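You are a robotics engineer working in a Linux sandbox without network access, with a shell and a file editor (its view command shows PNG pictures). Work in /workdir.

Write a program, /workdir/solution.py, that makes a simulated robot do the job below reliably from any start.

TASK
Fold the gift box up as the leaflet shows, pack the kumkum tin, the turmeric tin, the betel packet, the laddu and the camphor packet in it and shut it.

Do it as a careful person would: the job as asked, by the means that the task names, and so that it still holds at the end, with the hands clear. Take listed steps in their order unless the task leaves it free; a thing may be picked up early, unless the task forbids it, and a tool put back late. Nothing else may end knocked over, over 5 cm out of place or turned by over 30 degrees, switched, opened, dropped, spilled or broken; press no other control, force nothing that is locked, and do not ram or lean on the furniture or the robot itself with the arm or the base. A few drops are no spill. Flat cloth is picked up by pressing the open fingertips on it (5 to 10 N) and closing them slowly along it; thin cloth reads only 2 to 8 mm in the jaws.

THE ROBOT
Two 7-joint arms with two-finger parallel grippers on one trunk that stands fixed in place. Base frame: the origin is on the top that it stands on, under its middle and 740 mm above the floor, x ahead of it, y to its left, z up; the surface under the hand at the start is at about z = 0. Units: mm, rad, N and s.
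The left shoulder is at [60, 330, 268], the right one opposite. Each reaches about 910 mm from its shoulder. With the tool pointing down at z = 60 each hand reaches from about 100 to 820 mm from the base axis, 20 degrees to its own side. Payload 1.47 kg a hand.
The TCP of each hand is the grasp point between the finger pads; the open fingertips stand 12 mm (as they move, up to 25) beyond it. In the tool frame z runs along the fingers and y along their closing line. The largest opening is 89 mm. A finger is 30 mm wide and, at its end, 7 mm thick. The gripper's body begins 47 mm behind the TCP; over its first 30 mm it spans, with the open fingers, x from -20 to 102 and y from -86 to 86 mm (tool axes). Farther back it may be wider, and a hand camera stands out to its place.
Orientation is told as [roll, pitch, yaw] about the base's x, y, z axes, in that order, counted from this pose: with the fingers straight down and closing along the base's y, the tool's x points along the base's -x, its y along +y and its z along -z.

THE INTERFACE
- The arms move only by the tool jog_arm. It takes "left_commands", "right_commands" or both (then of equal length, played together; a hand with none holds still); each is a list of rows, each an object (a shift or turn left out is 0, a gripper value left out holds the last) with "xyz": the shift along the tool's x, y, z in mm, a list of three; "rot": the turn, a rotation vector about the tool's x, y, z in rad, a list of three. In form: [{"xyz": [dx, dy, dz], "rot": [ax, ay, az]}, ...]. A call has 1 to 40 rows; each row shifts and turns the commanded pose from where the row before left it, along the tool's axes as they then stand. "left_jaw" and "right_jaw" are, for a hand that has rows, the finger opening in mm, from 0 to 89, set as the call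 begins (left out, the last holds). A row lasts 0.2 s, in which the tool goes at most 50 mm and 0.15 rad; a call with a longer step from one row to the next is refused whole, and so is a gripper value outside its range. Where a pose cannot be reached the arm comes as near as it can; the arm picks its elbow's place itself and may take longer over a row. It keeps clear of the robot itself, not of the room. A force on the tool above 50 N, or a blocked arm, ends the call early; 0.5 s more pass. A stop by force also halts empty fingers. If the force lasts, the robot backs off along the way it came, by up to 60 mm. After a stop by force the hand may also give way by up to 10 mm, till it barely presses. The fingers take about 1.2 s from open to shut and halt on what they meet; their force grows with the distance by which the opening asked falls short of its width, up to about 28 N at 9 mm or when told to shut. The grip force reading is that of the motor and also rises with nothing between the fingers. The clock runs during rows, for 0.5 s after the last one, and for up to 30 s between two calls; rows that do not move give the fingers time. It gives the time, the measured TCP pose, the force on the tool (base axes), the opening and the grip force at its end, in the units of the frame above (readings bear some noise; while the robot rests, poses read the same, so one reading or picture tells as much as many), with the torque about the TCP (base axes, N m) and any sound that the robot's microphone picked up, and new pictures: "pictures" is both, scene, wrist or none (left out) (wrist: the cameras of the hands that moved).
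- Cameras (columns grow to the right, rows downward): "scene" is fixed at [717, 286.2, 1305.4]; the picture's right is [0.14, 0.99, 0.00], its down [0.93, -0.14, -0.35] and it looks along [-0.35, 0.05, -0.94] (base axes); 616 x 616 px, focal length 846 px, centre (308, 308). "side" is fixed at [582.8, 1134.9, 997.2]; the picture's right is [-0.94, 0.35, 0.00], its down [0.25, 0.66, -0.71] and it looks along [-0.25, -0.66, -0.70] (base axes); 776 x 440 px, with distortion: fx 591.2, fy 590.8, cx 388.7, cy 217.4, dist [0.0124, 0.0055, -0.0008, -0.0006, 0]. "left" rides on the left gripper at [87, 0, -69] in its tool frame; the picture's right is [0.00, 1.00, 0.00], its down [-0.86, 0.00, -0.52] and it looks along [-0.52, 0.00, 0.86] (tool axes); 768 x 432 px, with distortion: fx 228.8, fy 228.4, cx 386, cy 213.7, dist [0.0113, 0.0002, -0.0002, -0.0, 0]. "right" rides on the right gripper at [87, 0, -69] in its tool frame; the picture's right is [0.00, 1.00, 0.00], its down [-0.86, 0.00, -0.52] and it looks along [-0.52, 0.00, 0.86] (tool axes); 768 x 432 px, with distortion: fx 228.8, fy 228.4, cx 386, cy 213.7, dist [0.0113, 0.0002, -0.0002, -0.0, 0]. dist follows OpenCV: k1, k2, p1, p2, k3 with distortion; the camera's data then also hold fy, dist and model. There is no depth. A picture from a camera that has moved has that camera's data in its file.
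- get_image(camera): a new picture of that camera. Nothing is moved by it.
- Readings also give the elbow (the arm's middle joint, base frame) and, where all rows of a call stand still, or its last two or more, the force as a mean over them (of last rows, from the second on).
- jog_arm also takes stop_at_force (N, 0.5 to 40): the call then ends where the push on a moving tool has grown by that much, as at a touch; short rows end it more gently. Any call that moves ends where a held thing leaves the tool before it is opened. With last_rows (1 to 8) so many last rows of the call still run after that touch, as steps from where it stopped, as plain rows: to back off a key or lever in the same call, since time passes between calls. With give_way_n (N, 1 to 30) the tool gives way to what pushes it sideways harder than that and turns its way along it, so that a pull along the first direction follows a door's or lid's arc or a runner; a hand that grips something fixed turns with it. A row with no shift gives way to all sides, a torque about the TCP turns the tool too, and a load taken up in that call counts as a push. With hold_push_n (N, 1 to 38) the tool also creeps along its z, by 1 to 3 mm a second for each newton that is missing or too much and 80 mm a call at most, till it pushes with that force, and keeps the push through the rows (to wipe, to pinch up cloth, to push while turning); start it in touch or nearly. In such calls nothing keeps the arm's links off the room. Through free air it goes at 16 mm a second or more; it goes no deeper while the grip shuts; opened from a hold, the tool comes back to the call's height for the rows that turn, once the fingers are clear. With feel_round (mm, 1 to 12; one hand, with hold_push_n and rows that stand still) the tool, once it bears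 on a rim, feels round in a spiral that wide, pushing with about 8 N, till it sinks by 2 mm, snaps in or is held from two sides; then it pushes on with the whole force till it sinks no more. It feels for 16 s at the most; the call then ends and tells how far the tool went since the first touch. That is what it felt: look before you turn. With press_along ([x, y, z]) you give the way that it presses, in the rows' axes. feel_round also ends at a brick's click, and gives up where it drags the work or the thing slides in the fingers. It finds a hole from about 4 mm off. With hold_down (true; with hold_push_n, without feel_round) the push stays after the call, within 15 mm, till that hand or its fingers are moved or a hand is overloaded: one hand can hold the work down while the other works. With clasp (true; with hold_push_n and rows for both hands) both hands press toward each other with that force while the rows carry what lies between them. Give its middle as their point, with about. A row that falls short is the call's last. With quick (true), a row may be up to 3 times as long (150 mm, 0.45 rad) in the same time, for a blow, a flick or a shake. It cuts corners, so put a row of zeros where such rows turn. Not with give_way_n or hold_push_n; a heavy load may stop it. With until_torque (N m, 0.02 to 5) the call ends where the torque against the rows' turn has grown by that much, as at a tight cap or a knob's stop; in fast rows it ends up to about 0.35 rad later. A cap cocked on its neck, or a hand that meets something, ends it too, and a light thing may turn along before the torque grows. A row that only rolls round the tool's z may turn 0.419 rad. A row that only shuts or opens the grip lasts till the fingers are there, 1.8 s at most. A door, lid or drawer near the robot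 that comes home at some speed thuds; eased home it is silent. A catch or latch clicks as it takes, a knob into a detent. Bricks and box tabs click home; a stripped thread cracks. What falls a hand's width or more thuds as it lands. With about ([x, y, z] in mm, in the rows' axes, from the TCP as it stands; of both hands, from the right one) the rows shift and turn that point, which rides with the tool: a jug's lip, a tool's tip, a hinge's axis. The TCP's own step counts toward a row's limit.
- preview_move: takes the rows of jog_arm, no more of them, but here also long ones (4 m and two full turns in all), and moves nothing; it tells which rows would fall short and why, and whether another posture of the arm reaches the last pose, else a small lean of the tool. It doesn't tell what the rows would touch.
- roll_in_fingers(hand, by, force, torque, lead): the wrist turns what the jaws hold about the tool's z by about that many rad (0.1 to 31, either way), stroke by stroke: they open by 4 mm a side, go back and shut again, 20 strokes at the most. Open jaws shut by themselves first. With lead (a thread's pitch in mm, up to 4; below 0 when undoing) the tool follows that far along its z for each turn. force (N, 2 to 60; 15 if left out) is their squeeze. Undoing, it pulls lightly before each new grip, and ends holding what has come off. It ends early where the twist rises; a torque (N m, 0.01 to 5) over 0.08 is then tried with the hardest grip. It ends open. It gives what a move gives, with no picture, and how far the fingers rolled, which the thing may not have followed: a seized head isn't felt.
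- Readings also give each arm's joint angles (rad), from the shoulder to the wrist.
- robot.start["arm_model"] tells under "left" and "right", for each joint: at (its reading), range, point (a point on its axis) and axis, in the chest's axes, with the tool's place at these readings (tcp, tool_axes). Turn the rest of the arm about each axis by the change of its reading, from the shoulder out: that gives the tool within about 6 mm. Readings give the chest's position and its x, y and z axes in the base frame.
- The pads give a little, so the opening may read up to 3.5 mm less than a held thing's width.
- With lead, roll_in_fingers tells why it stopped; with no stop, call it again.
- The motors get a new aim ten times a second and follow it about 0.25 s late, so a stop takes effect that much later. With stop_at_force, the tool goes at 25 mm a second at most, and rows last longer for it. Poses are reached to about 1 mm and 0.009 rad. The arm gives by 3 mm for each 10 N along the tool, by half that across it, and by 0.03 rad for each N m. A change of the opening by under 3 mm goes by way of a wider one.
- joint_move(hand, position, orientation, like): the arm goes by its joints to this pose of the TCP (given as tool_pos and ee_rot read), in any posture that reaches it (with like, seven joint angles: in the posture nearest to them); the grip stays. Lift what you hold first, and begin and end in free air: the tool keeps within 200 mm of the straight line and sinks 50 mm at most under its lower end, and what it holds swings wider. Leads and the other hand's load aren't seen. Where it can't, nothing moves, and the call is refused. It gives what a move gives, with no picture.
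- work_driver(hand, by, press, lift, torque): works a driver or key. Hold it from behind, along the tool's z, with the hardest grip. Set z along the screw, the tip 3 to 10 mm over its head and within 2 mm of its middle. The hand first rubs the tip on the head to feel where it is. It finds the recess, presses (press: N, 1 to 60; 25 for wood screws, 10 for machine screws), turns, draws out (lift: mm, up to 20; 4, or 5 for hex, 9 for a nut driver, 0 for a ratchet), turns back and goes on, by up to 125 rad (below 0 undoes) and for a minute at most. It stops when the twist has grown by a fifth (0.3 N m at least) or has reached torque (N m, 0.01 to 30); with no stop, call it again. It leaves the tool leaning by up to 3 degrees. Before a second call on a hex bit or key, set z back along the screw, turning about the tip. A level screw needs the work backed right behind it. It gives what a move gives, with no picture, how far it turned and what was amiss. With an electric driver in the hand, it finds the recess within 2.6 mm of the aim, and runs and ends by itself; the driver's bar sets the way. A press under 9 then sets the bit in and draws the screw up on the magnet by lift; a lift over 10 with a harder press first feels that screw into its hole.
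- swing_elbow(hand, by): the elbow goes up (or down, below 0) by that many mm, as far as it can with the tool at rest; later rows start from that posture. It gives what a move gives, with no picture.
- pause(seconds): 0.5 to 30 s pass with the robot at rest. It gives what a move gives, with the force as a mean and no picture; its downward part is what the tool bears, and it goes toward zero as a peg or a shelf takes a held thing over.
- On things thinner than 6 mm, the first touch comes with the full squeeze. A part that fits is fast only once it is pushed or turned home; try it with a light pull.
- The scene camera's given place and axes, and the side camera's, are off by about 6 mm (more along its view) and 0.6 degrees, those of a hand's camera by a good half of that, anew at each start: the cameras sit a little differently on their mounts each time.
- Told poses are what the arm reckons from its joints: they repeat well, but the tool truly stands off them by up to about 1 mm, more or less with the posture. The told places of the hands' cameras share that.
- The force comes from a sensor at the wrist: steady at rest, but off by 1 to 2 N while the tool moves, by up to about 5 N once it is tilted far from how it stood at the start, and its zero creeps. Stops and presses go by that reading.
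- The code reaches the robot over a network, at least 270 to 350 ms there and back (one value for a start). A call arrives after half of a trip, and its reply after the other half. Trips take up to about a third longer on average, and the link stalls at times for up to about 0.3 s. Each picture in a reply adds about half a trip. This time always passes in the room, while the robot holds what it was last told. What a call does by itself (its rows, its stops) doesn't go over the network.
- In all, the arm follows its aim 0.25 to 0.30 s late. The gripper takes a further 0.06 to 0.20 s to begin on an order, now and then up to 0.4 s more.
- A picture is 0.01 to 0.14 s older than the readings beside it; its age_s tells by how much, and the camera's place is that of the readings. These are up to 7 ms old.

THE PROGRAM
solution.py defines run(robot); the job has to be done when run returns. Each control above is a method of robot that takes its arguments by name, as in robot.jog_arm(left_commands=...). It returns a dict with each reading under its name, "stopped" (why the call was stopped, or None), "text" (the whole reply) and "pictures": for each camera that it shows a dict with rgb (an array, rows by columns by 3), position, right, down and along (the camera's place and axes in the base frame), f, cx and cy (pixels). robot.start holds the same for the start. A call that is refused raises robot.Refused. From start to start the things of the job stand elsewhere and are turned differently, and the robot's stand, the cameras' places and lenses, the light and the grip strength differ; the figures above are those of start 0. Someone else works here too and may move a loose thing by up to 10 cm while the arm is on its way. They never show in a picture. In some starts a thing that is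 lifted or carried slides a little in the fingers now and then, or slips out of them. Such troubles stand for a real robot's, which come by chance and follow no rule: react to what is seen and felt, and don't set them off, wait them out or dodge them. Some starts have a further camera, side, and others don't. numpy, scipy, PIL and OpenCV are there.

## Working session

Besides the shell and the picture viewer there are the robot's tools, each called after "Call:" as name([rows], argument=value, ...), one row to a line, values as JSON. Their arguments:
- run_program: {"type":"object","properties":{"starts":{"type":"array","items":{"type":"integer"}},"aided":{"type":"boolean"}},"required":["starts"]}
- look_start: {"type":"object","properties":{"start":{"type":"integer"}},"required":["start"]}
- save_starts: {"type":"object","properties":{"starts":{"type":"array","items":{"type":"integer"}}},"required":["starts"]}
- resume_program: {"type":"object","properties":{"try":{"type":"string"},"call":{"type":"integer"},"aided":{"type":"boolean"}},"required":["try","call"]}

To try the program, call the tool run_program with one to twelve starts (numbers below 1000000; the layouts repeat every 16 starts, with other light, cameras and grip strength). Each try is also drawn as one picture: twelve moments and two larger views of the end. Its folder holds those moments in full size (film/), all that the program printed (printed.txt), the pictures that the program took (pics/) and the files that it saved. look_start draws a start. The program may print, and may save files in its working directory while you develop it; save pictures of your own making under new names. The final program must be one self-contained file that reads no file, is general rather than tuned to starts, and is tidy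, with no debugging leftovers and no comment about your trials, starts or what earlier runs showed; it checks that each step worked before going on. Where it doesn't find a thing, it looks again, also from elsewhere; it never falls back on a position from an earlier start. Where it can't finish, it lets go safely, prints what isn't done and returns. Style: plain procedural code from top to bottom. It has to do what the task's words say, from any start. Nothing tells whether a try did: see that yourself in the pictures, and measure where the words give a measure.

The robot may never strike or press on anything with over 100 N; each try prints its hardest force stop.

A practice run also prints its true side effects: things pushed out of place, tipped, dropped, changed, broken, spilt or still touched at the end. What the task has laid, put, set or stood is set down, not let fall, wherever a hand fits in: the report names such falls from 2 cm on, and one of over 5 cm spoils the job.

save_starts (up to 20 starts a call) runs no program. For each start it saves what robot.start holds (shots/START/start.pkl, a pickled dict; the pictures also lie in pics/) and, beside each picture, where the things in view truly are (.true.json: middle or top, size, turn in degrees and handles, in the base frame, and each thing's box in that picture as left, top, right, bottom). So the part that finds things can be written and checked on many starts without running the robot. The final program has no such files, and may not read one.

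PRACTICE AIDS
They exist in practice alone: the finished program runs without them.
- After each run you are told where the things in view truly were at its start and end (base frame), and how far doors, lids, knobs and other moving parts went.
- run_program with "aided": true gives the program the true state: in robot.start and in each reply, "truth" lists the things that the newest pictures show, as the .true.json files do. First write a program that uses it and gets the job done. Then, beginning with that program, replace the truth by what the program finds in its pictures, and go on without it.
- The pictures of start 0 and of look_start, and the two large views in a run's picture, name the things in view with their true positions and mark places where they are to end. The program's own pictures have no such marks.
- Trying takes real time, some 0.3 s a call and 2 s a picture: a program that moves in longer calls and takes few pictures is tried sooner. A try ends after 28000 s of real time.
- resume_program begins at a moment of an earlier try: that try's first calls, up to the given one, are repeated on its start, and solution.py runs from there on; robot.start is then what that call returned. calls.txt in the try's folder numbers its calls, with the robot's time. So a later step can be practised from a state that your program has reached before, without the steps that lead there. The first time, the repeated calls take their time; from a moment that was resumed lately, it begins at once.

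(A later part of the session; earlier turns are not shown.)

```bash
cd /workdir; cat src/h_walls.py src/j_shut.py src/z_run.py; cat dev2/hook.py
```

```text
# ---------------------------------------------------------------- the front wall

FRONT_REACH = 109  # from the front hinge to the free edge of the inner wall
FRONT_DOUBT = {"front": range(0, 91, 6), "top": range(0, 91, 15), "inner": range(0, 91, 15)}


def tip_forward_path(s):
    return [turn(X, angle, (0, -WALL_Y, 0)) @ on_side(s, -38, 1, 0, 14) for angle in np.linspace(0, 50, 8)]


def tip_forward_ways():
    return [way(hand, tip_forward_path(s)[::7], rests=[(-60, -140), (60, -140)], lifts=(-140, 140, -171, END_Y), s=s)
            for hand in HANDS for s in BOTH]


def tip_forward(choice):
    """Tips the box over its front hinge, so that the front panels are left standing off the table."""
    hand, path = choice.hand, tip_forward_path(choice.s)
    pinch_side(hand, choice.s, -38, 1, z=14)
    work(hand, path[1:], rest=10, holding=True)
    work(hand, path[-2::-1])
    let_go(hand)
    job.folds["front"] = 24
    look(hand, doubt={"front": range(0, 41, 4)})
    if job.folds["front"] < 16:
        raise Stuck("the front wall lies flat again")


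def front_ways():
    ways = []
    for s in BOTH:
        x = 60 * s
        roller = [on_front(x, s, 125, 22, 0), on_front(x, s, 7, 100, 0), on_front(x, s, -24, 20, 0, 12), on_front(x, s, -19, 25, 44, -35)]
        prop = aim((-35 * s, 35, CARD), (0, 1), 44)
        ways += [way(hand, roller, [prop] * 4, lifts=(-100, 100, -171, 0), s=s, prop=prop) for hand in HANDS]
    return ways


def roll_front(hand, s):
    """With one closed hand, raises the front wall and rolls its top and the inner wall over into the box."""
    def corner(out, z, lean=0, flank=7):
        return on_front(60 * s, s, out, z, 0, lean, flank)

    def at_edge(angle):
        below = 24 - 12 * (angle - 24) / 66
        return corner(FRONT_REACH * cos(angle) + 1.5 * sin(angle), 1.5 + FRONT_REACH * sin(angle) - below)

    def over_top(angle):
        return corner(-7 * (angle - 90) / 90 + 39 * cos(angle) + 1.5 * sin(angle), 52.5 + 42.5 * sin(angle) - 1.5 * cos(angle))

    start = np.clip(job.folds["front"], 19, 30)
    work(hand, [raised(corner(FRONT_REACH + 12, 0), 75)], jaw=0)
    work(hand, [corner(FRONT_REACH + 12, at_edge(start)[2, 3] - fingertip(0))], pace=20)
    work(hand, [at_edge(start)], pace=2, stop_at_force=2)
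    work(hand, [at_edge(angle) for angle in range(30, 91, 5)] + [over_top(angle) for angle in range(100, 171, 10)])
    tuck = ((-27, 54, 0), (-24, 46, 0), (-22, 36, 3), (-20, 27, 6), (-17, 21, 9), (-12, 22, 12))
    work(hand, [corner(out, z, lean, -7) for out, z, lean in tuck], pace=6)
    work(hand, [corner(-35, 30), corner(-40, 125)], pace=20)


def squeeze_front(hand, s):
    """Gathers the sprung front wall and inner wall between the fingers and presses them together."""
    def outer_pad(out, z, opening, lean=0):
        return on_front(60 * s, s, out, z, opening, lean, -opening / 2)

    work(hand, [raised(outer_pad(44, 0, 80), 125)], jaw=80)
    work(hand, [outer_pad(44, 29, 80)])
    work(hand, [outer_pad(51 * cos(angle) + 1.5, 29 + 51 * (sin(angle) - sin(51)), 80) for angle in np.linspace(51, 90, 7)], pace=8)
    work(hand, [outer_pad(1.5, 40, 80, lean) for lean in (-8, -16, -24, -32, -35)])
    work(hand, [outer_pad(1.5, 40, 60, -35), outer_pad(1.5, 41, 44, -35)], jaw=44, pace=8, rest=2)
    upright = ((1.5, 42, -27), (1.5, 42, -20), (3, 38, -17), (4, 34, -14), (7, 31, -9), (11, 29, -4), (17, 25, 0))
    work(hand, [outer_pad(out, z, 44, lean) for out, z, lean in upright], pace=4, rest=1)
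    work(hand, [outer_pad(5, 22, 26)], jaw=26, pace=3, rest=1)
    work(hand, [outer_pad(3, 9, 26)], pace=4, rest=1)
    work(hand, [outer_pad(1.5, 8, 12)], jaw=0, pace=4, rest=30)
    if reading(hand, "grip_width") > 11:
        jog(hand, [], rest=30)
    if not 6 < reading(hand, "grip_width") < 12:
        raise Stuck("the inner wall does not lie against the front wall")
    work(hand, [outer_pad(8, 8, 26)], jaw=26, rest=3)


def click_front(hand, s):
    """Presses the wall top down till the tabs are home in their slots, and tells whether they clicked."""
    work(hand, [on_front(0, s, -6, 75, 0)], jaw=0, rest=3)
    work(hand, [on_front(0, s, -6, 62, 0)])
    touch_down(hand, 14)
    clicked = False
    for _ in range(8):
        clicked |= "click" in jog(hand, [shift(-3 * Z) @ job.aims[hand]], rest=1)["text"]
        if reading(hand, "contact_force")[2] > 24:
            break
    rise(hand)
    return clicked


def fold_front(choice):
    """One hand pins the floor down while the other folds the double front wall."""
    hand, prop, s = choice.hand, OTHER[choice.hand], choice.s
    travel(hand, placed(job.spot) @ choice.keys[hand][0])
    travel(prop, placed(job.spot) @ choice.prop, jaw=44)
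    press_down(prop, choice.prop, 28)
    look(hand)
    roll_front(hand, s)
    squeeze_front(hand, s)
    job.folds.update(front=90, top=90, inner=90)
    job.folds.update({("ear", side, -1): 90 for side in BOTH})
    rise(hand)
    rise(prop)
    make_room(hand, [placed(job.spot) @ on_front(0, s)])
    if not click_front(hand, s):
        raise Stuck("the tabs did not click")
    job.done.add("front")
    look(hand)


# ---------------------------------------------------------------- the back wall, the lid's wings and its flap

LID_REACH, FLAP_REACH = FLAP_Y - WALL_Y, END_Y - WALL_Y  # from the back hinge to the flap's hinge and to its edge
LID_DOUBT = {"back": range(10, 71, 5), "flap": (0, 30, 58, 80), **{("wing", s): (0, 45, 97) for s in BOTH}}


def tip_back_path(s):
    return [turn(-X, angle, (0, WALL_Y, 0)) @ on_front(50 * s, s) for angle in np.linspace(0, 55, 8)]


def tip_back_ways():
    return [way(hand, tip_back_path(s)[::7], rests=[(-60, 200), (60, 200)], lifts=(-140, 140, -WALL_Y, END_Y), s=s)
            for hand in HANDS for s in BOTH]


def tip_back(choice):
    """Tips the tray over its back hinge, so that the lid is left standing off the table."""
    hand, path = choice.hand, tip_back_path(choice.s)
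    pinch_front(hand, 50 * choice.s, choice.s)
    work(hand, path[1:], rest=5, holding=True)
    work(hand, path[-2::-1])
    let_go(hand)
    job.folds["back"] = 15
    look(hand, doubt={"back": range(0, 31, 3)})
    if job.folds["back"] < 9:
        raise Stuck("the back wall lies flat again")


def on_flap(s, depth=55):
    """The grip on the upright lid, so deep below the flap's edge."""
    return aim((58 * s, WALL_Y, FLAP_REACH + 1.5 - depth), (s, 0), CARD)


def on_wing(s, sideways, out, ahead, z=122):
    """A closed hand beside wing s of the upright lid, its camera to the side or to the front."""
    point = (s * (WING_X + out), WALL_Y - ahead, z)
    return aim(point, (s, 0), 0, 34.4, (0, -1)) if sideways else aim(point, (0, -1), 0, 19, (0.28 * s, -0.17))


def wing_path(s, sideways, angles):
    across, along = (15, 6) if sideways else (7, 15)
    radii = np.interp(angles, (0, 60, 90, 125), (31, 33, 26, 33))
    return [on_wing(s, sideways, radius * cos(angle) + 1.5 * sin(angle) + across,
                    radius * sin(angle) - 1.5 * cos(angle) + along * np.interp(angle, (70, 110), (-1, 1)))
            for angle, radius in zip(angles, radii)]


def flap_path(s, moves):
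    """The flap, held near its hinge, as the lid is laid back to each angle and the hand leans forward."""
    hinge = np.array([0, WALL_Y, LID_REACH + 1.5])
    return [shift(LID_REACH * np.array([0, cos(angle), sin(angle) - 1])) @ turn(X, lean, hinge) @ on_flap(s, 33) for angle, lean in moves]


def lid_ways():
    ways = []
    for s in BOTH:
        tray, lifter = on_front(-50 * s, -s), [aim((58 * s, y, z), (s, 0)) for y, z in ((280, 25), (240, 100), (10, 190))]
        for first, second in lattice((0, 1), (0, 1)):
            pairs = [(tray, pose) for pose in lifter] + [(pose, on_flap(s)) for pose in wing_path(-s, first, (0, 170))]
            pairs += [(on_flap(-s, -50), on_flap(s))] + [(on_flap(-s), pose) for pose in wing_path(s, second, (0, 170))]
            pairs += [(flap_path(-s, [(22, 48)])[0], on_front(50 * s, s))]
            ways += [way(hand, *zip(*pairs), lifts=(-140, 140, 0, END_Y), s=s, sideways=(first, second)) for hand in HANDS]
    return ways


def raise_lid(hand, s):
    """Catches the flap's edge with one finger, swings the back wall and lid upright, and takes hold of the lid."""
    def at_edge(angle, below, gap=0):
        return aim((58 * s, WALL_Y + FLAP_REACH * cos(angle) + gap - 25, 1.5 + FLAP_REACH * sin(angle) - below), (s, 0), 50)

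    start = np.clip(job.folds["back"], 12, 45)
    travel(hand, placed(job.spot) @ at_edge(start, 30, 12), jaw=50)
    work(hand, [at_edge(start, 30, 12)], pace=30)
    work(hand, [at_edge(angle, np.interp(angle, (start, 60), (30, 20)), -1) for angle in np.linspace(start, 98, 16)], rest=3)
    job.folds.update(back=90)
    work(hand, [at_edge(90, 22), at_edge(90, 52)])
    pinch(hand, [on_flap(s)], "the lid")


def fold_wing(hand, s, sideways):
    """Sweeps a wing of the upright lid round to the front and well past square."""
    behind = shift((2 * s, 26 if sideways else 16, 0)) @ wing_path(s, sideways, [0])[0]
    travel(hand, placed(job.spot) @ behind, jaw=0)
    work(hand, [behind])
    work(hand, wing_path(s, sideways, [*np.linspace(0, 90, 7), *np.linspace(100, 170, 6)]), rest=16)
    work(hand, [*wing_path(s, sideways, [120]), on_wing(s, sideways, 35, 45), on_wing(s, sideways, 40, 70, 250)])
    job.folds["wing", s] = 97


def fold_lid(choice):
    """Raises the back wall and, with one hand always holding the lid, folds its wings and flap in."""
    first, second, s = choice.hand, OTHER[choice.hand], choice.s
    pinch_front(first, -50 * s, -s)
    raise_lid(second, s)
    jog(first, [], jaw=36, rest=2)
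    fold_wing(first, -s, choice.sideways[0])
    travel(first, placed(job.spot) @ on_flap(-s), jaw=36)
    work(first, [on_flap(-s)])
    pinch(first, [], "the lid")
    let_go(second, 30)
    fold_wing(second, s, choice.sideways[1])
    travel(second, placed(job.spot) @ on_front(50 * s, s, 8), jaw=50)
    pinch_front(second, 50 * s, s, 8, 50)
    jog(first, [], jaw=14, rest=2)
    work(first, [on_flap(-s, 33)])
    pinch(first, [], "the flap")
    work(first, flap_path(-s, [*np.linspace((90, 0), (25, 15), 8), *np.linspace((25, 15), (22, 48), 5)]), rest=7, holding=True)
    work(first, flap_path(-s, np.linspace((22, 48), (45, 15), 6)))
    jog(first, [], jaw=30, rest=2)
    jog(first, [job.aims[first] @ shift(-60 * Z)])
    job.folds.update(back=37, lid=8, flap=58)
    rise(first)
    let_go(second, 36)
    look(first, second, doubt=LID_DOUBT)
    if min(job.folds["wing", side] for side in BOTH) < 75 or job.folds["flap"] < 35:
        raise Stuck("the lid's wings and flap did not stay in")
    job.done.add("wings")


# ---------------------------------------------------------------- shutting the lid

SHUT_DOUBT = {"back": range(30, 91, 5), "lid": range(0, 91, 5)}


def from_behind(y, z, lean=20):
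    """A closed hand whose front edge is at (y, z), leaning back."""
    return aim((0, y, z), (0, 1), 0, lean, (0, 1), -15)


def from_ahead(y, z, lean=0):
    """A closed hand whose back edge is at (y, z), leaning forward."""
    return aim((0, y, z), (0, -1), 0, lean, (0, -1), -15)


def behind_lid(angle, gap=0):
    return from_behind(WALL_Y + LID_REACH * cos(angle) + 2 + gap - 22 * sin(20), 1.5 + LID_REACH * sin(angle) - 22 * cos(20))


def over_lid(angle, reach=52):
    """On the lid, so far from its hinge, when it is open by this angle."""
    return from_behind(WALL_Y - reach * cos(angle) + 1.5 * sin(angle), 52.5 + reach * sin(angle) + 1.5 * cos(angle), min(20, angle - 8))


def shut_ways():
    backstop = from_ahead(-66, 40, 22)
    return [way(hand, [behind_lid(42, 20), behind_lid(70), over_lid(82), over_lid(27), over_lid(15)],
                [backstop] * 4 + [from_ahead(-50, 58)], lifts=(-100, 100, 0, FLAP_Y)) for hand in HANDS]


def shut_lid(choice):
    """One hand brings the lid over and down; the other keeps the tray from sliding, then tucks the flap in."""
    hand, helper = choice.hand, OTHER[choice.hand]
    hinge = carried(panel_poses(job.folds)["lid"], [(0, FLAP_Y, CARD / 2)])[0]
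    start = np.clip(np.degrees(np.arctan2(hinge[2], hinge[1] - WALL_Y)) - 2, 25, 65)
    travel(hand, placed(job.spot) @ behind_lid(start, 20), jaw=0)
    work(hand, [behind_lid(start, 20)])
    travel(helper, placed(job.spot) @ from_ahead(-74, 40, 22), jaw=0)
    work(helper, [from_ahead(-74, 40, 22), from_ahead(-66, 40, 22)], pace=30)
    work(hand, [behind_lid(angle) for angle in np.linspace(start, 70, 6)])
    work(hand, [from_behind(WALL_Y + reach * cos(angle) + 1.5, 1.5 + reach * sin(angle)) for angle, reach in np.linspace((72, 146), (92, 110), 6)])
    work(hand, [over_lid(angle, reach) for angle, reach in np.linspace((82, 57), (62, 54), 4)])
    work(hand, [over_lid(angle) for angle in np.linspace(58, 27, 10)])
    work(helper, [from_ahead(-88, 48, 15), from_ahead(-92, 80)])
    work(helper, [from_ahead(-39 - 42 * cos(angle) - 1.5 * sin(angle), 98 - 42 * sin(angle)) for angle in (29, 36, 43, 50, 58, 66, 72, 77)], pace=4)
    work(hand, [over_lid(angle) for angle in (25, 21, 18, 15)], rest=1)
    work(helper, [from_ahead(-75, 62), from_ahead(-90, 140)])
    work(hand, [over_lid(angle) for angle in (10, 5, 0, -4)], pace=3, rest=5)
    job.folds.update(back=90, lid=90, flap=90)
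    rise(hand)
    look(helper, doubt={"lid": range(30, 91, 5)})
    if job.folds["lid"] < 80:
        raise Stuck("the lid did not stay shut")
    job.done.add("lid")


# ---------------------------------------------------------------- the job

MOST_SETBACKS = 3


def next_step():
    """By what has been seen: the step that is due, its ways, the ways of the steps to come, and the hinges it turns."""
    folds = job.folds
    flat = [s for s in BOTH if folds["side", s] < HALF_UP]
    low = [s for s in BOTH if HALF_UP <= folds["side", s] < STANDING]
    ears = [name for name in HINGES if name[0] == "ear" and folds[name] < 60]
    if low:
        return crease_side, crease_ways(low), [lift_ways([s]) for s in flat] + [front_ways()], SIDE_DOUBT
    if flat:
        return lift_side, lift_ways(flat), [crease_ways([s]) for s in flat] + [front_ways()] * (len(flat) == 1), SIDE_DOUBT
    if ears:
        return fold_ear, ear_ways(ears), [ear_ways([ear]) for ear in ears] + [front_ways()], dict.fromkeys(ears, (0, 30, 83))
    if folds["front"] < 16:
        return tip_forward, tip_forward_ways(), [front_ways()], {"front": range(0, 41, 4)}
    if "front" not in job.done:
        return fold_front, front_ways(), [], FRONT_DOUBT
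    if folds["back"] < 9:
        return tip_back, tip_back_ways(), [lid_ways()], {"back": range(0, 31, 3)}
    if "wings" not in job.done:
        return fold_lid, lid_ways(), [shut_ways()], LID_DOUBT
    if "lid" not in job.done:
        return shut_lid, shut_ways(), [], SHUT_DOUBT
    return None


def free_hands():
    """Opens what the hands hold and lifts them; where the arm cannot go straight up, it goes up and outward."""
    for hand in HANDS:
        job.aims[hand], width = measured(hand), reading(hand, "grip_width")
        if raised(job.aims[hand], travel_height() - 10)[2, 3] == job.aims[hand][2, 3]:
            continue
        try:
            let_go(hand, width + 25 if width > 0.5 else 0)
        except Stuck:
            radius, bearing, *_, roll = polar(hand, job.aims[hand])
            upright = unpolar(hand, (np.clip(radius, 280, 550), bearing, HAND_LENGTH, 0, 0, np.clip(roll, -150, 150)))
            jog(hand, [raised(upright, travel_height())])


def do_steps():
    """Does one step after another. After a failure it frees the hands, looks how things stand and goes on from there."""
    while step := next_step():
        action, ways, later, doubt = step
        try:
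            action(prepare(ways, later))
        except Stuck as trouble:
            job.setbacks.append(job.way and job.way.name)
            if len(job.setbacks) > MOST_SETBACKS:
                raise
            print(f"Trying again, as {trouble}.")
            free_hands()
            look(*HANDS, doubt=doubt)


def run(robot):
    job.robot, job.readings = robot, dict(robot.start)
    job.aims = {hand: measured(hand) for hand in HANDS}
    job.mounts, job.mount_weight, job.untried_cameras = np.zeros(len(MOUNT_SPREAD)), np.diag(MOUNT_SPREAD ** -2.0), set(HANDS)
    job.spot, job.folds, job.done = None, dict.fromkeys(HINGES, 0.0), set()
    job.way, job.setbacks = None, []
    try:
        survey()
        do_steps()
    except Stuck as trouble:
        print(f"Not done: {trouble}.")
        free_hands()


# ======== development hook
import pickle, time, sys, traceback, os
np.set_printoptions(precision=1, suppress=True, linewidth=220)
DEV = SimpleNamespace(n=0, pic=0, truth={}, seen=set(), looks=[], verbose=True, t=0)
TN = {"front": "front wall", "top": "wall top", "inner": "inner wall", "back": "back wall", "lid": "lid", "flap": "lid flap"}
for s_ in BOTH:
    w_ = "right" if s_ > 0 else "left"
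    TN["side", s_], TN["wing", s_] = w_ + " side", w_ + " lid wing"
    for t_ in BOTH:
        TN["ear", s_, t_] = w_ + (" back" if t_ > 0 else " front") + " ear"
def short(n): return n[:2] if isinstance(n, str) else n[0][0] + "".join("+" if v > 0 else "-" for v in n[1:])
def dev_truth(r):
    t = r.get("truth")
    if t:
        for x in (t["things"] if isinstance(t, dict) else t):
            DEV.truth[x["name"]] = x; DEV.seen.add(x["name"])
class Spy:
    def __init__(s, robot): s.r, s.start, s.Refused = robot, robot.start, robot.Refused; dev_truth(robot.start)
    def __getattr__(s, name):
        def call(**k):
            DEV.n += 1
            try: r = getattr(s.r, name)(**k)
            except s.Refused as e:
                print(DEV.n, "REFUSED", name, str(e)[:200]); raise
            dev_truth(r); DEV.t = r.get("time_s", DEV.t)
            if name in ("jog_arm", "joint_move"):
                h = k.get("hand") or ("left" if "left_commands" in k else "right")
                P = shift(r[h + "_tool_pos"]); P[:3, :3] = Rotation.from_euler("xyz", r[h + "_ee_rot"]).as_matrix() @ UPRIGHT
                B = np.linalg.inv(placed(job.spot)) if job.spot is not None else np.eye(4); w = r[h + "_grip_width"]
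                extra = [l[:110] for l in r["text"].split("\n") if "heard" in l or "reach" in l or "would" in l]
                fr = [f.name for f in traceback.extract_stack()[:-1] if f.name not in ("jog", "work", "call", "<module>")][-2:]
                print(" ", DEV.n, "%.0fs" % DEV.t, h[0], "/".join(fr), "tip", (B @ P @ [0, 0, fingertip(w), 1])[:3], "F", B[:3, :3] @ r[h + "_contact_force"], "w", w, "g", r[h + "_gripper_force"], (r["stopped"] or "")[:60], *extra)
                DEV.last = r
            return r
        return call
_look, _locate, _prepare, _move_box, _run, _map_room, _plan_move = look, locate, prepare, move_box, run, map_room, plan_move
def true_state():
    g = DEV.truth.get("gift box")
    if not g: return None, {}
    return np.array([*g["centre"][:2], g["yaw"]]), {n: DEV.truth["gift box " + v]["now"] for n, v in TN.items() if "gift box " + v in DEV.seen}
def locate(pictures, doubt):
    t0 = time.process_time(); fit = _locate(pictures, doubt); ts, tf = true_state()
    DEV.looks.append(dict(pictures=[{k: (cv2.imencode(".png", v)[1] if k == "rgb" else v) for k, v in p.items() if k not in ("red", "green", "yellow", "light")} for p in pictures],
                          doubt=doubt, spot=job.spot, folds=dict(job.folds), mounts=job.mounts, weight=job.mount_weight, truth=(ts, tf), n=DEV.n, things=dict(DEV.truth)))
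    if fit is not None:
        err = "" if ts is None else "err %s" % np.append((fit.spot[:2] - ts[:2]) @ placed(ts)[:2, :2], wrap(fit.spot[2] - ts[2]))
        print("LOOK", DEV.n, [p["name"][0] for p in pictures], fit.spot, err, "share %.2f hits %d cpu %.1f" % (fit.share, fit.hits, time.process_time() - t0),
              " ".join("%s=%.0f" % (short(n), v) + ("/%.0f" % tf[n] if n in tf else "") for n, v in fit.folds.items() if abs(v) > 3 or abs(tf.get(n, 0)) > 3))
    DEV.seen = set()
    return fit
def plan_move(ways, later, grips, lift):
    t0 = time.process_time(); g, route, room = _plan_move(ways, later, grips, lift)
    print("PLAN lift", lift, "room %.0f cpu %.1f" % (room, time.process_time() - t0), g and (g.hand, g.at, getattr(g, "s", 0), getattr(g, "facing", 0), len(route), route[0], route[-1]))
    return g, route, room
def prepare(ways, later=()):
    state = {k: v for k, v in vars(job).items() if k not in ("robot", "readings")}
    pickle.dump(state, open("state_%d.pkl" % DEV.n, "wb")); print("STATE", DEV.n, "%.0fs" % DEV.t, next_step()[0].__name__)
    c = _prepare(ways, later)
    print("WAY", DEV.n, "room %.0f" % way_leeway(c, job.spot[None])[0], {k: v for k, v in vars(c).items() if k not in ("keys", "rests", "lifts", "prop", "name")})
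    return c
def map_room(*a):
    print("ROOM", *a); _map_room(*a)
def run(robot):
    try: (main if "main" in globals() else _run)(Spy(robot))
    finally: pickle.dump(DEV.looks, open("looks.pkl", "wb")); print("END", DEV.n, "%.0fs" % DEV.t)
def restore(robot, state):
    vars(job).update(pickle.loads(state)); job.robot = robot
    job.readings = dict(robot.start) if "left_tool_pos" in robot.start else robot.pause(seconds=0.5)
```

```bash
cd /workdir; cat src/b_vision.py; cat dev2/log.py; python3 dev2/log.py 087_start9 | cut -c1-220 | tail -50
```

```text
# ---------------------------------------------------------------- pictures

CAMERAS = ("scene", "left", "right")
MOUNT_SPREAD = np.repeat([5.0, 0.5, 3.0, 0.3, 3.0, 0.3], 3)  # each camera's shift and turn on its mount


def prepared(name, picture):
    """Adds the colour measures that do not depend on brightness to a picture."""
    rgb = cv2.GaussianBlur(picture["rgb"].astype(np.float32), (0, 0), 0.7) + 6
    red, green = np.log(rgb[..., 0] / rgb[..., 1]), np.log(rgb[..., 1] / rgb[..., 2])
    return dict(picture, name=name, red=red, green=green, yellow=green - np.abs(red), light=rgb.max(2))


def take(name):
    return prepared(name, job.robot.get_image(camera=name)["pictures"][name])


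def camera(picture, mounts=None):
    """The place and the axes of a picture's camera, corrected for how it sits on its mount."""
    at = 6 * CAMERAS.index(picture["name"])
    mount = (job.mounts if mounts is None else mounts)[at:at + 6]
    axes = np.stack([picture["right"], picture["down"], picture["along"]], 1)
    return picture["position"] + axes @ mount[:3], axes @ Rotation.from_rotvec(np.radians(mount[3:])).as_matrix()


def project(picture, points, mounts=None):
    position, axes = camera(picture, mounts)
    local = (points - position) @ axes
    flat = local[..., :2] / np.maximum(local[..., 2:], 5)
    flat = flat * lens(picture, flat)
    return flat * (picture["f"], picture.get("fy", picture["f"])) + (picture["cx"], picture["cy"])


def lens(picture, flat):
    k1, k2 = picture.get("dist", (0, 0))[:2]
    square = np.minimum(dot(flat, flat), 4)[..., None]
    return 1 + k1 * square + k2 * square ** 2


def unproject(picture, pixels, z):
    """The points at height z that these pixels show."""
    position, axes = camera(picture)
    flat = (np.asarray(pixels, float) - (picture["cx"], picture["cy"])) / (picture["f"], picture.get("fy", picture["f"]))
    flat = flat / lens(picture, flat / lens(picture, flat))
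    rays = flat @ axes[:, :2].T + axes[:, 2]
    return position + rays * ((z - position[2]) / np.minimum(rays[..., 2], -1e-3))[..., None]


def sample(image, pixels, outside=0.0):
    """The image's values at an n x m x 2 array of pixels."""
    parts = [cv2.remap(image, np.clip(part, -9, 9999).astype(np.float32), None, cv2.INTER_LINEAR, borderValue=outside)
             for part in np.array_split(pixels, len(pixels) // 30000 + 1)]
    return np.concatenate(parts)


def blobs(mask, least):
    """The middles of a mask's patches, largest first."""
    _, _, stats, middles = cv2.connectedComponentsWithStats(mask.astype(np.uint8))
    areas = stats[1:, cv2.CC_STAT_AREA]
    return middles[1:][[k for k in np.argsort(-areas) if areas[k] >= least]]


def match(pictures, images, points, weights, spots, steps):
    """Of the spots (x, y, yaw), refined by steps, the one where weighted points best meet the images."""
    for step in (None, *steps):
        if step is not None:
            spots = (spots[np.argsort(-score)[:4], None] + lattice(*[range(-2, 3)] * 3) * step).reshape(-1, 3)
        world = carried(placed(spots), points)
        score = sum(sample(image, project(picture, world)) @ weights for picture, image in zip(pictures, images))
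    return spots[score.argmax()], score.max()


def balanced(inside, outside):
    """Points that should and should not show a colour, weighted so that a full match scores 1."""
    weights = [1 / len(inside)] * len(inside) + [-1 / len(outside)] * len(outside)
    return np.concatenate([inside, outside]), np.array(weights)


# ---------------------------------------------------------------- finding the box

def outlines(picture, spot, folds, mounts=None):
    """The mask of where the box would be in a picture."""
    mask = np.zeros(picture["yellow"].shape, np.float32)
    for panel in panel_corners(folds):
        outline = project(picture, carried(placed(spot), panel), mounts)
        cv2.fillPoly(mask, [np.int32(np.clip(outline, -9999, 9999) * 8)], 1, shift=3)
    return mask


def cover(pictures, spot, folds):
    """How well the box, so placed and folded, covers what is yellow and leaves the rest free."""
    return sum((outlines(picture, spot, folds) * np.where(picture["yellow"] > 0.55, 1, -0.6 * (picture["light"] > 40))).sum()
               for picture in pictures)


def search_box(pictures, folds, near=None):
    """A rough spot of the box, searched near a spot or else about the largest yellow patches."""
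    images = [(picture["yellow"] > 0.55).astype(np.float32) for picture in pictures]
    corners = panel_corners(folds)
    inside = np.concatenate([0.8 * panel + 0.2 * panel.mean(0) for panel in corners] + [[panel.mean(0) for panel in corners]])
    shadow = np.zeros((700, 700), np.uint8)
    for panel in corners:
        cv2.fillPoly(shadow, [np.int32(panel[:, :2] + 350)], 1)
    border = cv2.findContours(cv2.dilate(shadow, np.ones((33, 33))), cv2.RETR_EXTERNAL, cv2.CHAIN_APPROX_NONE)[0][0]
    outside = np.pad(border[::28, 0] - 350.0, ((0, 0), (0, 1)))
    if near is None:
        middles = np.concatenate([unproject(picture, blobs(image, 1000)[:2], 20) for picture, image in zip(pictures, images)])
        spots = middles[:, None] * (1, 1, 0) + lattice(range(-140, 141, 20), range(-140, 141, 20), range(0, 360, 10))
        spots = np.unique(np.round(spots.reshape(-1, 3) / (20, 20, 10)), axis=0) * (20, 20, 10)
    else:
        spots = near + lattice(range(-120, 121, 15), range(-120, 121, 15), range(-35, 36, 7))
    return match(pictures, images, *balanced(inside, outside), spots, [(7, 7, 3), (2, 2, 1)])[0] if len(spots) else None


def box_rims(state):
    """The rims of all panels in the base frame: points, points 1 mm along, and points on the card's face."""
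    poses = panel_poses(dict(zip(HINGES, state[3:])))
    rims = [[carried(poses[name], points + offset) for offset in (0, along, Z * CARD / 2)]
            for name, (points, along) in RIMS.items()]
    return carried(placed(state[:3]), np.concatenate(rims, 1))


def box_edges(picture, state, mounts, reach):
    """Follows the box's expected silhouette and finds the yellow edge within reach pixels of it.

    Gives the rim points found, their outward normals, where along these they belong, and at how many points
    the yellow goes on beyond the silhouette.
    """
    pixels, ahead, face = project(picture, box_rims(state), mounts)
    normals = unit(ahead - pixels)[:, ::-1] * (1, -1)
    covered = outlines(picture, state[:3], dict(zip(HINGES, state[3:])), mounts)
    beside = sample(covered, pixels[:, None] + normals[:, None] * [[-7], [-3], [3], [7]], 0.5)
    outward = np.sign(beside[:, :2].sum(1) - beside[:, 2:].sum(1))
    sought = np.flatnonzero(np.abs(beside[:, :2].sum(1) - beside[:, 2:].sum(1)) > 1.9)
    if len(sought) == 0:
        return sought, np.zeros((0, 2)), np.zeros(0), 0
    normals = (normals * outward[:, None])[sought]
    thickness = np.abs(dot((face - pixels)[sought], normals))
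    steps = np.arange(-reach - 3, reach + 4)
    lines = pixels[sought, None] + normals[:, None] * (thickness[:, None] + steps)[..., None]
    yellow = np.clip(sample(picture["yellow"], lines), 0.1, 0.8)
    drop = yellow[:, :-6] + yellow[:, 1:-5] - yellow[:, 5:-1] - yellow[:, 6:]
    best = (drop - 0.01 * np.abs(steps[3:-3])).argmax(1)
    window = np.take_along_axis(yellow, best[:, None] + np.arange(7), 1)
    inner, outer = window[:, 0], window[:, 6]
    edge = steps[best] + ((window[:, 1:6] - outer[:, None]).sum(1) / np.maximum(inner - outer, 0.1)) + 0.5
    lit = np.take_along_axis(sample(picture["light"], lines), best[:, None] + 6, 1)[:, 0] > 32
    found = (inner > 0.55) & (inner - outer > 0.3) & lit
    goals = dot(pixels[sought], normals) + edge
    return sought[found], normals[found], goals[found], np.sum(yellow[:, reach + 6] > 0.55)


def fit_box(pictures, spot, folds):
    """Fits the box's spot, its hinge angles and the cameras' mounts to the yellow edges in the pictures."""
    expected = np.concatenate([spot, [folds[name] for name in HINGES], job.mounts])
    spread = np.array([40, 40, 20] + [8 if folds[name] > 5 else 1 for name in HINGES])
    size = len(spread)
    prior = np.zeros((len(expected),) * 2)
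    prior[:size, :size] = np.diag(spread ** -2.0)
    prior[size:, size:] = job.mount_weight
    values = expected.copy()
    for reach in (14, 14, 9, 6, 4, 3, 3):
        edges = [box_edges(picture, values[:size], values[size:], reach) for picture in pictures]

        def misses(trial):
            points = box_rims(trial[:size])[0]
            return np.concatenate([dot(project(picture, points[index], trial[size:]), normals) - goals
                                   for picture, (index, normals, goals, _) in zip(pictures, edges)])

        miss = misses(values)
        slopes = np.stack([(misses(values + step) - miss) / 0.05 for step in 0.05 * np.eye(len(values))], 1)
        change = np.zeros(len(values))
        for _ in range(4):
            trust = 1 / (1 + ((miss + slopes @ change) / (0.25 * reach)) ** 2) ** 2 / (0.7 * reach) ** 2
            weight = slopes.T @ (slopes * trust[:, None]) + prior
            change = np.linalg.solve(weight, prior @ (expected - values) - slopes.T @ (trust * miss))
        values += change
    doubt = np.linalg.inv(weight)
    hits = np.sum(np.abs(miss + slopes @ change) < 1.2)
    return SimpleNamespace(
        spot=values[:3], folds=dict(zip(HINGES, values[3:size])), mounts=values[size:],
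        mount_weight=np.linalg.inv(doubt[size:, size:]), doubt=np.sqrt(np.diag(doubt))[:size],
        hits=hits, share=hits / (hits + 2 * sum(edge[3] for edge in edges) + 10))


# ---------------------------------------------------------------- finding the leaflet and the board

def on_leaflet(cells):
    """Points of the leaning sheet, given across it and up it from its foot, in the leaflet's frame."""
    return np.array([(u, t * sin(LEAFLET_TILT) - 90, t * cos(LEAFLET_TILT) + 4) for u, t in cells])


def find_leaflet(pictures):
    """The leaflet's spot, by its two rows of four yellow drawings above a row of two."""
    drawings = [(u, t) for u in (-153, -51, 51, 153) for t in (130, 214)] + [(-102, 45), (102, 45)]
    inside = on_leaflet([(u + du, t + dt) for u, t in drawings for du, dt in ((-20, -6), (20, 6), (0, 14), (0, -14))])
    outside = on_leaflet([(u, t) for u in (-204, -102, 0, 102, 204) for t in (90, 130, 172, 214, 256)]
                         + [(u, t) for u in (-153, -51, 51, 153) for t in (90, 172, 270)]
                         + [(u, 45) for u in (-185, -20, 20, 185)])
    images = [np.clip((picture["yellow"] - 0.15) / 0.25, 0, 1) for picture in pictures]
    spots = []
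    for picture in pictures:
        middles = blobs((picture["yellow"] > 0.33) & (picture["light"] > 40), 150)[:14]
        for drawing in on_leaflet(drawings):
            for yaw in range(0, 360, 5):
                spots.append((unproject(picture, middles, drawing[2]) - carried(turn(Z, yaw), [drawing])) * (1, 1, 0) + Z * yaw)
    spots = np.concatenate(spots)
    if len(spots) == 0:
        return None, 0
    return match(pictures, images, *balanced(inside, outside), spots, [(6, 6, 2), (2, 2, 1)])


def purple(picture):
    return (picture["green"] < -0.15) & (picture["red"] > 0.08) & (picture["red"] < 0.55)


def find_board(pictures):
    images = [purple(picture).astype(np.float32) for picture in pictures]
    middles = np.concatenate([unproject(picture, blobs(image, 300)[:1], BOARD_TOP) for picture, image in zip(pictures, images)])
    if len(middles) == 0:
        return None, 0
    spots = middles[:, None] * (1, 1, 0) + lattice(range(-80, 81, 16), range(-80, 81, 16), range(0, 180, 10))
    inside = np.concatenate([rim(rectangle(-80 + k, 80 - k, -120 + k, 120 - k), 20, BOARD_TOP)[0] for k in (6, 30)])
    outside = rim(rectangle(-88, 88, -128, 128), 20, BOARD_TOP)[0]
    return match(pictures, images, *balanced(inside, outside), spots.reshape(-1, 3), [(5, 5, 3), (2, 2, 1)])


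def find_room_bearing(picture, leaflet):
    """The direction of the table's edges and the walls: that of the long straight lines, near the leaflet's own."""
    cells = lattice(range(-700, 701, 4), range(-1000, 301, 4), [0]).reshape(351, -1, 3)
    plain = cv2.erode(np.uint8((picture["yellow"] < 0.33) & ~purple(picture)), np.ones((9, 9)))
    sheet = on_leaflet(rectangle(-230, 230, -20, 320))
    cv2.fillPoly(plain, [np.int32(np.clip(project(picture, carried(placed(leaflet), sheet)), -9999, 9999))], 0)
    scores = {}
    for yaw in leaflet[2] + np.arange(-15, 16):
        pixels = project(picture, carried(placed([*leaflet[:2], yaw]), cells))
        shade = np.log(sample(picture["light"], pixels, 1.0))
        valid = cv2.erode(sample(np.float32(plain), pixels), np.ones((5, 5))) > 0.99
        lines = [(np.clip(np.gradient(shade, axis=axis), -0.04, 0.04) * valid).sum(1 - axis) for axis in (0, 1)]
        scores[yaw] = sum((np.diff(line) ** 2).sum() for line in lines)
    return max(scores, key=scores.get)


import sys,re,glob
f=glob.glob('/workdir/runs/%s*/printed.txt'%sys.argv[1])[0]
lo,hi=(int(sys.argv[2]),int(sys.argv[3])) if len(sys.argv)>3 else (0,0)
n=0
for l in open(f):
    l=l.rstrip(); m=re.match(r'\s+(\d+) ',l) or re.match(r'(?:LOOK|STATE|WAY) (\d+)',l)
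    if m: n=int(m.group(1))
    l=re.sub(r'\s+',' ',l).replace('[ ','[').replace(' ]',']').replace("'",'')
    call=l.startswith(' ')
    if hi:
        if lo<=n<=hi and not (call and re.search('/swing|/rise',l) and not re.search('stopped|reach',l)): print(re.sub(r'(\d)\.\d?(?=[ \]])',r'\1',l)[:210] if call else l[:230])
    elif not call:
        if l.startswith(('WAY','Try','Not','END','Trace','PLAN')) or 'REFUSED' in l or 'Error' in l: print(re.sub(r'array|\.\d*|[()]','',l)[:130])
    elif re.search('passed its limit|out of reach|heard|held thing',l) and 'prise_side' not in l: print(l[:220])
WAY 17 room 88 {hand: left, dislike: 0, s: 1, y: 0, facing: -1}
Trying again, as a side would not come off the table
WAY 74 room 37 {hand: left, dislike: 0, s: 1, y: 0, facing: 1}
WAY 89 room 43 {hand: left, dislike: 0, s: 1, facing: 1}
WAY 103 room 23 {hand: left, dislike: 0, s: -1, y: 0, facing: -1}
Trying again, as a side would not come off the table
WAY 171 room 22 {hand: right, dislike: 0, s: -1, y: 0, facing: -1}
WAY 186 room 33 {hand: right, dislike: 0, s: -1, facing: -1}
WAY 198 room 50 {hand: right, dislike: 0, s: -1, t: -1, facing: -1}
WAY 211 room 106 {hand: right, dislike: 0, s: 1, t: -1, facing: 1}
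WAY 223 room 27 {hand: right, dislike: 0, s: 1, t: 1, facing: -1}
PLAN lift 0 room 43 cpu 2 right, side, -1, -1, 6, [236, 24, 72], [296, 54, 57]
WAY 247 room 44 {hand: left, dislike: 0, s: -1, t: 1, facing: -1}
PLAN lift 0 room 44 cpu 1 right, side, 1, -1, 11, [298, 43, 52], [298, 58, -22]
WAY 272 room 42 {hand: right, dislike: 0, s: 1}
WAY 284 room 25 {hand: right, dislike: 0, s: 1}
Trying again, as the inner wall does not lie against the front wall
WAY 322 room 13 {hand: right, dislike: 12, s: 1}
 346 718s r fold_front/squeeze_front tip [61.7 -53.2 17.7] F [-0.1 0.6 0.9] w 40.1 g 0.6 stopped in row 4 (right hand): the held thing left the tool;
 347 720s r fold_front/squeeze_front tip [59.6 -54. 10.9] F [0.8 0.5 0.9] w 29.3 g 0.6 stopped in row 4 (right hand): the held thing left the tool;
Not done: the tabs did not click
END 361 748s
```

```bash
cd /workdir; python3 dev2/log.py 087_start9 272 324; ls runs/087_start9* ; sed -n '/def front4/,/^def /p' dev/lib1.py
```

```text
LOOK 272 [s, r] [298.7 57.9 -23.] err [0.7 0.2 -0.] share 0.89 hits 154 cpu 0.3 s+=90/85 e++=89/85 e+-=83/82 s-=81 e-+=90/85 e--=86/83
WAY 272 room 42 {hand: right, dislike: 0, s: 1}
 273 560s r tip_forward/pinch_side tip [103 -38 75] F [-0 0 -0] w 42 g 0.0
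 274 562s r tip_forward/pinch_side tip [104 -38 13] F [0 -0 -0] w 42 g 0.0
 275 564s r pinch_side/pinch tip [101 -37 14] F [0 -0 -0] w 2 g 25.0
 276 569s r do_steps/tip_forward tip [101 -58 29] F [-0 0 3] w 3 g 25.3
 277 571s r do_steps/tip_forward tip [101 -38 14] F [0 -1 2] w 2 g 24.6
 278 573s r tip_forward/let_go tip [101 -37 14] F [0 -0 -0] w 40 g 0.1
LOOK 281 [s, r] [298.7 57.7 -23.2] err [-0.2 -0.4 -0.2] share 0.92 hits 153 cpu 0.3 fr=25/24 s+=90/85 e++=89/85 e+-=83/84 s-=81 e-+=91/85 e--=87/83
STATE 281 575s fold_front
LOOK 284 [s, r] [298. 58.3 -23.3] err [-1. -0.1 -0.3] share 0.96 hits 233 cpu 0.4 fr=25/24 s+=88/85 e++=89/85 e+-=83/84 s-=81/82 e-+=89 e--=87/83
WAY 284 room 25 {hand: right, dislike: 0, s: 1}
 288 590s l fold_front/press_down tip [-35 34 8] F [-0 -0 -0] w 44 g 0.0
 289 592s l press_down/touch_down tip [-34 35 3] F [-0 0 0] w 44 g 0 stopped in row 7 (left hand): the force on the tool changed
 290 594s l fold_front/press_down tip [-34 35 2] F [-3 3 15] w 45 g 3.8
 291 596s l fold_front/press_down tip [-33 34 2] F [-7 6 29] w 46 g 9.9
LOOK 293 [s, r] [298.1 58.5 -23.3] err [-1.4 1. -0.3] share 0.95 hits 182 cpu 0.2 fr=25/24 s+=88/85 e++=89/85 e+-=83/84 s-=81/82 e-+=89/85 e--=88/83
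 294 599s r fold_front/roll_front tip [59 -192 75] F [0 -0 -0] w 0 g 22.9
 295 600s r fold_front/roll_front tip [58 -192 23] F [0 0 -0] w 0 g 23.2
 296 603s r fold_front/roll_front tip [59 -178 23] F [0 -0 -0] w 0 g 23 stopped in row 9 (right hand): the force on the tool changed
 297 608s r fold_front/roll_front tip [59 -25 64] F [-0 -3 6] w 0 g 22.5
 298 611s r fold_front/roll_front tip [60 -41 23] F [0 3 3] w 0 g 22.9
 299 614s r fold_front/roll_front tip [60 -31 124] F [0 -0 -0] w 0 g 22.7
 300 615s r fold_front/squeeze_front tip [60 -68 132] F [0 0 -0] w 76 g 0.0
 301 617s r fold_front/squeeze_front tip [59 -68 28] F [0 0 -0] w 80 g 0.1
 302 620s r fold_front/squeeze_front tip [60 -26 39] F [1 -3 -0] w 80 g 1.7
 303 622s r fold_front/squeeze_front tip [60 -35 62] F [2 -2 -0] w 80 g 1.5
 304 624s r fold_front/squeeze_front tip [59 -52 51] F [0 -4 -0] w 57 g 28.3
 305 628s r fold_front/squeeze_front tip [61 -47 38] F [-5 7 15] w 52 g 24.9
 306 630s r fold_front/squeeze_front tip [61 -47 37] F [-4 1 22] w 52 g 25.8
 307 632s r fold_front/squeeze_front tip [63 -47 24] F [-1 -1 23] w 52 g 26.2
 308 639s r fold_front/squeeze_front tip [63 -47 23] F [-1 7 19] w 52 g 27.0
 309 646s r fold_front/squeeze_front tip [63 -48 23] F [-0 8 18] w 52 g 26.8
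Trying again, as the inner wall does not lie against the front wall.
 310 648s l free_hands/let_go tip [-33 34 6] F [-0 0 0] w 68 g 0.1
 312 652s r free_hands/let_go tip [63 -48 28] F [0 -0 -0] w 76 g 0.1
LOOK 316 [s, l, r] [308.4 66.3 337.2] err [-0.6 0.1 -0.8] share 0.66 hits 244 cpu 4.1 fr=65/50 to=-0/36 in=89/62 s+=88/85 e++=89/85 e+-=83/84 s-=85/82 e-+=89/85 e--=88/84
STATE 316 653s fold_front
LOOK 322 [s, r] [308.4 65.6 337.1] err [-0.4 -0.6 -0.9] share 0.95 hits 269 cpu 0.3 fr=53/50 to=0/36 in=90/62 s+=89/85 e++=89/85 e+-=83/84 s-=86/82 e-+=89/85 e--=88/84
WAY 322 room 13 {hand: right, dislike: 12, s: 1}
calls.txt
film
film.png
looks.pkl
pics
printed.txt
solution.py
state_160.pkl
state_183.pkl
state_195.pkl
state_207.pkl
state_220.pkl
state_232.pkl
state_256.pkl
state_281.pkl
state_316.pkl
state_7.pkl
state_71.pkl
state_86.pkl
state_98.pkl
def front4(h,xw=60,L=109,th0=24):
    c,B=boxpose(); u=B@A(0,-1,0); H=Hinge(h,c+B@A(xw,-64,0),u,B@A(np.sign(xw),0,0),'front wall,wall top,inner wall,left front ear,right front ear,left side,right side')
    def K(x,z,l=0,side=1):
        p,R=H.M(x,z,l,0); l=np.radians(l); return p+side*7*(np.cos(l)*u+np.sin(l)*EZ),R
    def do(t,poses,**kw):
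        kw.setdefault('pics','wrist'); r=go(h,poses,quiet=True,**kw); m,M=meas(h); k=m+24.4*M[:,2]-H.o; F=A(*r[h+'_contact_force']); g=S['T']['gift box']
        print(S['n'],t,'tip %.1f %.1f'%(k@u,k[2]),'err',m-S[h][0],'F %.1f %.1f'%(F@u,F[2]),(r['stopped'] or '')[14:60],g['centre'],g['yaw'],[S['T'].get('gift box '+q,{}).get('now') for q in H.name.split(',')],[l for l in r['text'].split('\n') if 'sound' in l or 'heard' in l or 'click' in l])
    travel(h,*K(L+12,22),jaw=0,quiet=True,z=140)
    def Q(d):
        t=np.radians(d); return K(L*np.cos(t)+1.5*np.sin(t),1.5+L*np.sin(t)-24+12*(d-24)/66)
    do('at',[Q(th0)],step=2,stop_at_force=2)
    do('th90',[Q(d) for d in np.arange(30,91,5)])
    def T(d,r=39):
        t=np.radians(d); return K(-7*(d-90)/90+r*np.cos(t)+1.5*np.sin(t),52.5+3.5*np.sin(t)+r*np.sin(t)-1.5*np.cos(t))
    do('top170',[T(d) for d in np.arange(100,171,10)])
    return do,K
def flatten(h,pt,out,name,L=51.4,top=158,e=12,ln=44,g=11):
```

```bash
cd /workdir; cat dev/e34.py; grep -n "def squeeze" -A32 dev/lib1.py; grep -n "class Hinge" -A22 dev/lib1.py; ls runs | tail -60 | tr '\n' ' '
```

```text
def run(robot):
    init(robot); snap('right')
    do,K=front4('left',60)
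    do('in',[K(x,z,l,-1) for x,z,l in ((-27,54,0),(-24,46,0),(-22,36,3),(-20,27,6),(-17,21,9),(-12,22,12))],step=6)
    do('off',[K(-35,30),K(-40,125)],step=20)
    H,O=squeeze('left')
    print(S['r']['text'])
    H.do('open',[O(8,8,26)],jaw=26,still=3)
    snap('scene','right')
208:def squeeze(h,xw=60):
209-    c,B=boxpose(); u=B@A(0,-1,0); H=Hinge(h,c+B@A(xw,-64,0),u,B@A(np.sign(xw),0,0),'front wall,wall top,inner wall,left front ear,right front ear,left side,right side')
210-    def O(x,z,w): return H.M(x-w/2,z,0,w)
211-    w=80
212-    travel(h,*O(44,20,w),jaw=w,quiet=True,z=125); H.rep('at')
213-    H.do('raise',[O(51*np.cos(t)+1.5,20+51*(np.sin(t)-np.sin(0.89)),w) for t in np.linspace(0.89,np.pi/2,7)],step=8)
214-    H.do('w64',[O(1.5,31,64)],jaw=64,still=1,step=5)
215-    H.do('w52',[O(1.5,31,57)],jaw=52,still=2,step=5)
216-    H.do('down',[O(1.5,21,55)],jaw=49,still=1,step=4)
217-    H.do('down',[O(1.5,12,50)],jaw=44,still=1,step=4)
218-    H.do('down',[O(1.5,7,40)],jaw=34,still=1,step=4)
219-    H.do('down',[O(1.5,7,28)],jaw=22,still=1,step=4)
220-    H.do('shut',[O(1.5,7,12)],jaw=0,still=6,step=4)
221-    print(S['r']['text'])
222-    return H,O
223:def squeeze(h,xw=60):
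224-    c,B=boxpose(); u=B@A(0,-1,0); H=Hinge(h,c+B@A(xw,-64,0),u,B@A(np.sign(xw),0,0),'front wall,wall top,inner wall,left front ear,right front ear,left side,right side')
225-    def O(x,z,w,l=0): a=np.radians(l); return H.M(x-w/2*np.cos(a),z-w/2*np.sin(a),l,w)
226-    w=80
227-    travel(h,*O(44,29,w),jaw=w,quiet=True,z=125)
228-    H.do('raise',[O(51*np.cos(t)+1.5,29+51*(np.sin(t)-np.sin(0.89)),w) for t in np.linspace(0.89,np.pi/2,7)],step=8)
229-    H.do('lean',[O(1.5,40,w,l) for l in (-8,-16,-24,-32,-35)])
230-    H.do('w44',[O(1.5,40,60,-35),O(1.5,41,44,-35)],jaw=44,still=2,step=8)
231-    H.do('a0',[O(1.5,42,44,-27),O(1.5,42,44,-20)])
232-    H.do('a20',[O(3,38,44,-17),O(4,34,44,-14)])
233-    H.do('a40',[O(7,31,44,-9),O(11,29,44,-4)])
234-    H.do('a55',[O(17,25,44,0)],step=4)
235-    H.do('w26',[O(5,22,26,0)],jaw=26,step=3,still=1)
236-    H.do('low',[O(3,9,26,0)],step=4,still=1)
237-    H.do('shut',[O(1.5,8,12)],jaw=0,still=6,step=4)
238-    return H,O
239-def move(h,c2,yaw2):
240-    c,B=boxpose(); B2=rz(np.radians(yaw2)); best=None
241-    for sv in (1,-1):
242-        H=Hinge(h,c+B@A(0,-60.5,0),B@A(0,-1,0),B@A(sv,0,0),'front wall'); G=Hinge(h,c2+B2@A(0,-60.5,0),B2@A(0,-1,0),B2@A(sv,0,0),'front wall')
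243-        a=split(h,*H.M(0,20,0,3))[1]; b=split(h,*G.M(0,20,0,3))[1]
244-        worst=max(abs(a),abs(b))+10*(abs(a-b)>np.pi)
245-        if best is None or worst<best[0]: best=(worst,H,G)
246-    _,H,G=best
247-    travel(h,*H.M(0,20,0,10),jaw=40,quiet=True,z=120)
248-    H.do('pinch',[],jaw=0,still=2,pics='none')
249-    H.do('move',[H.M(0,23,0,10)]+sweep(h,H.M(0,23,0,10),G.M(0,23,0,10))+[G.M(0,20,0,10)],step=25,turn=0.1,pics='none')
250-    G.do('open',[],jaw=40,still=1,pics='none')
251-    G.do('up',[G.M(0,110,0,3)])
252-def stage1(H,L,jaw,zs,ls):
253-    h=H.h; x0=L+5-89
254-    def I(x,z,l,w): return H.P(x,z,l,w,0)
255-    travel(h,*I(x0,11,0,89),jaw=89,quiet=True,z=120)
048_start6 049_start6 050_start6 051_start6 052_start6 053_start6 054_start6 055_start22 055_start38 055_start54 055_start6 056_start6 057_start6 058_start6 059_start6 060_start6 061_start6 062_start6 063_start6 064_start6 065_start6 066_start6 067_start6 068_start6 069_start6 070_start6 071_start10 071_start19 071_start22 071_start25 071_start26 071_start3 071_start35 071_start38 071_start41 071_start42 071_start6 071_start9 072_start6 073_start6 074_start6 075_start6 076_start0 077_start9 078_start12 078_start6 078_start9 079_start0 079_start12 079_start6 080_start3 081_start0 082_start0 083_start0 084_start1 084_start9 085_start1 086_start1 087_start1 087_start9 
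```

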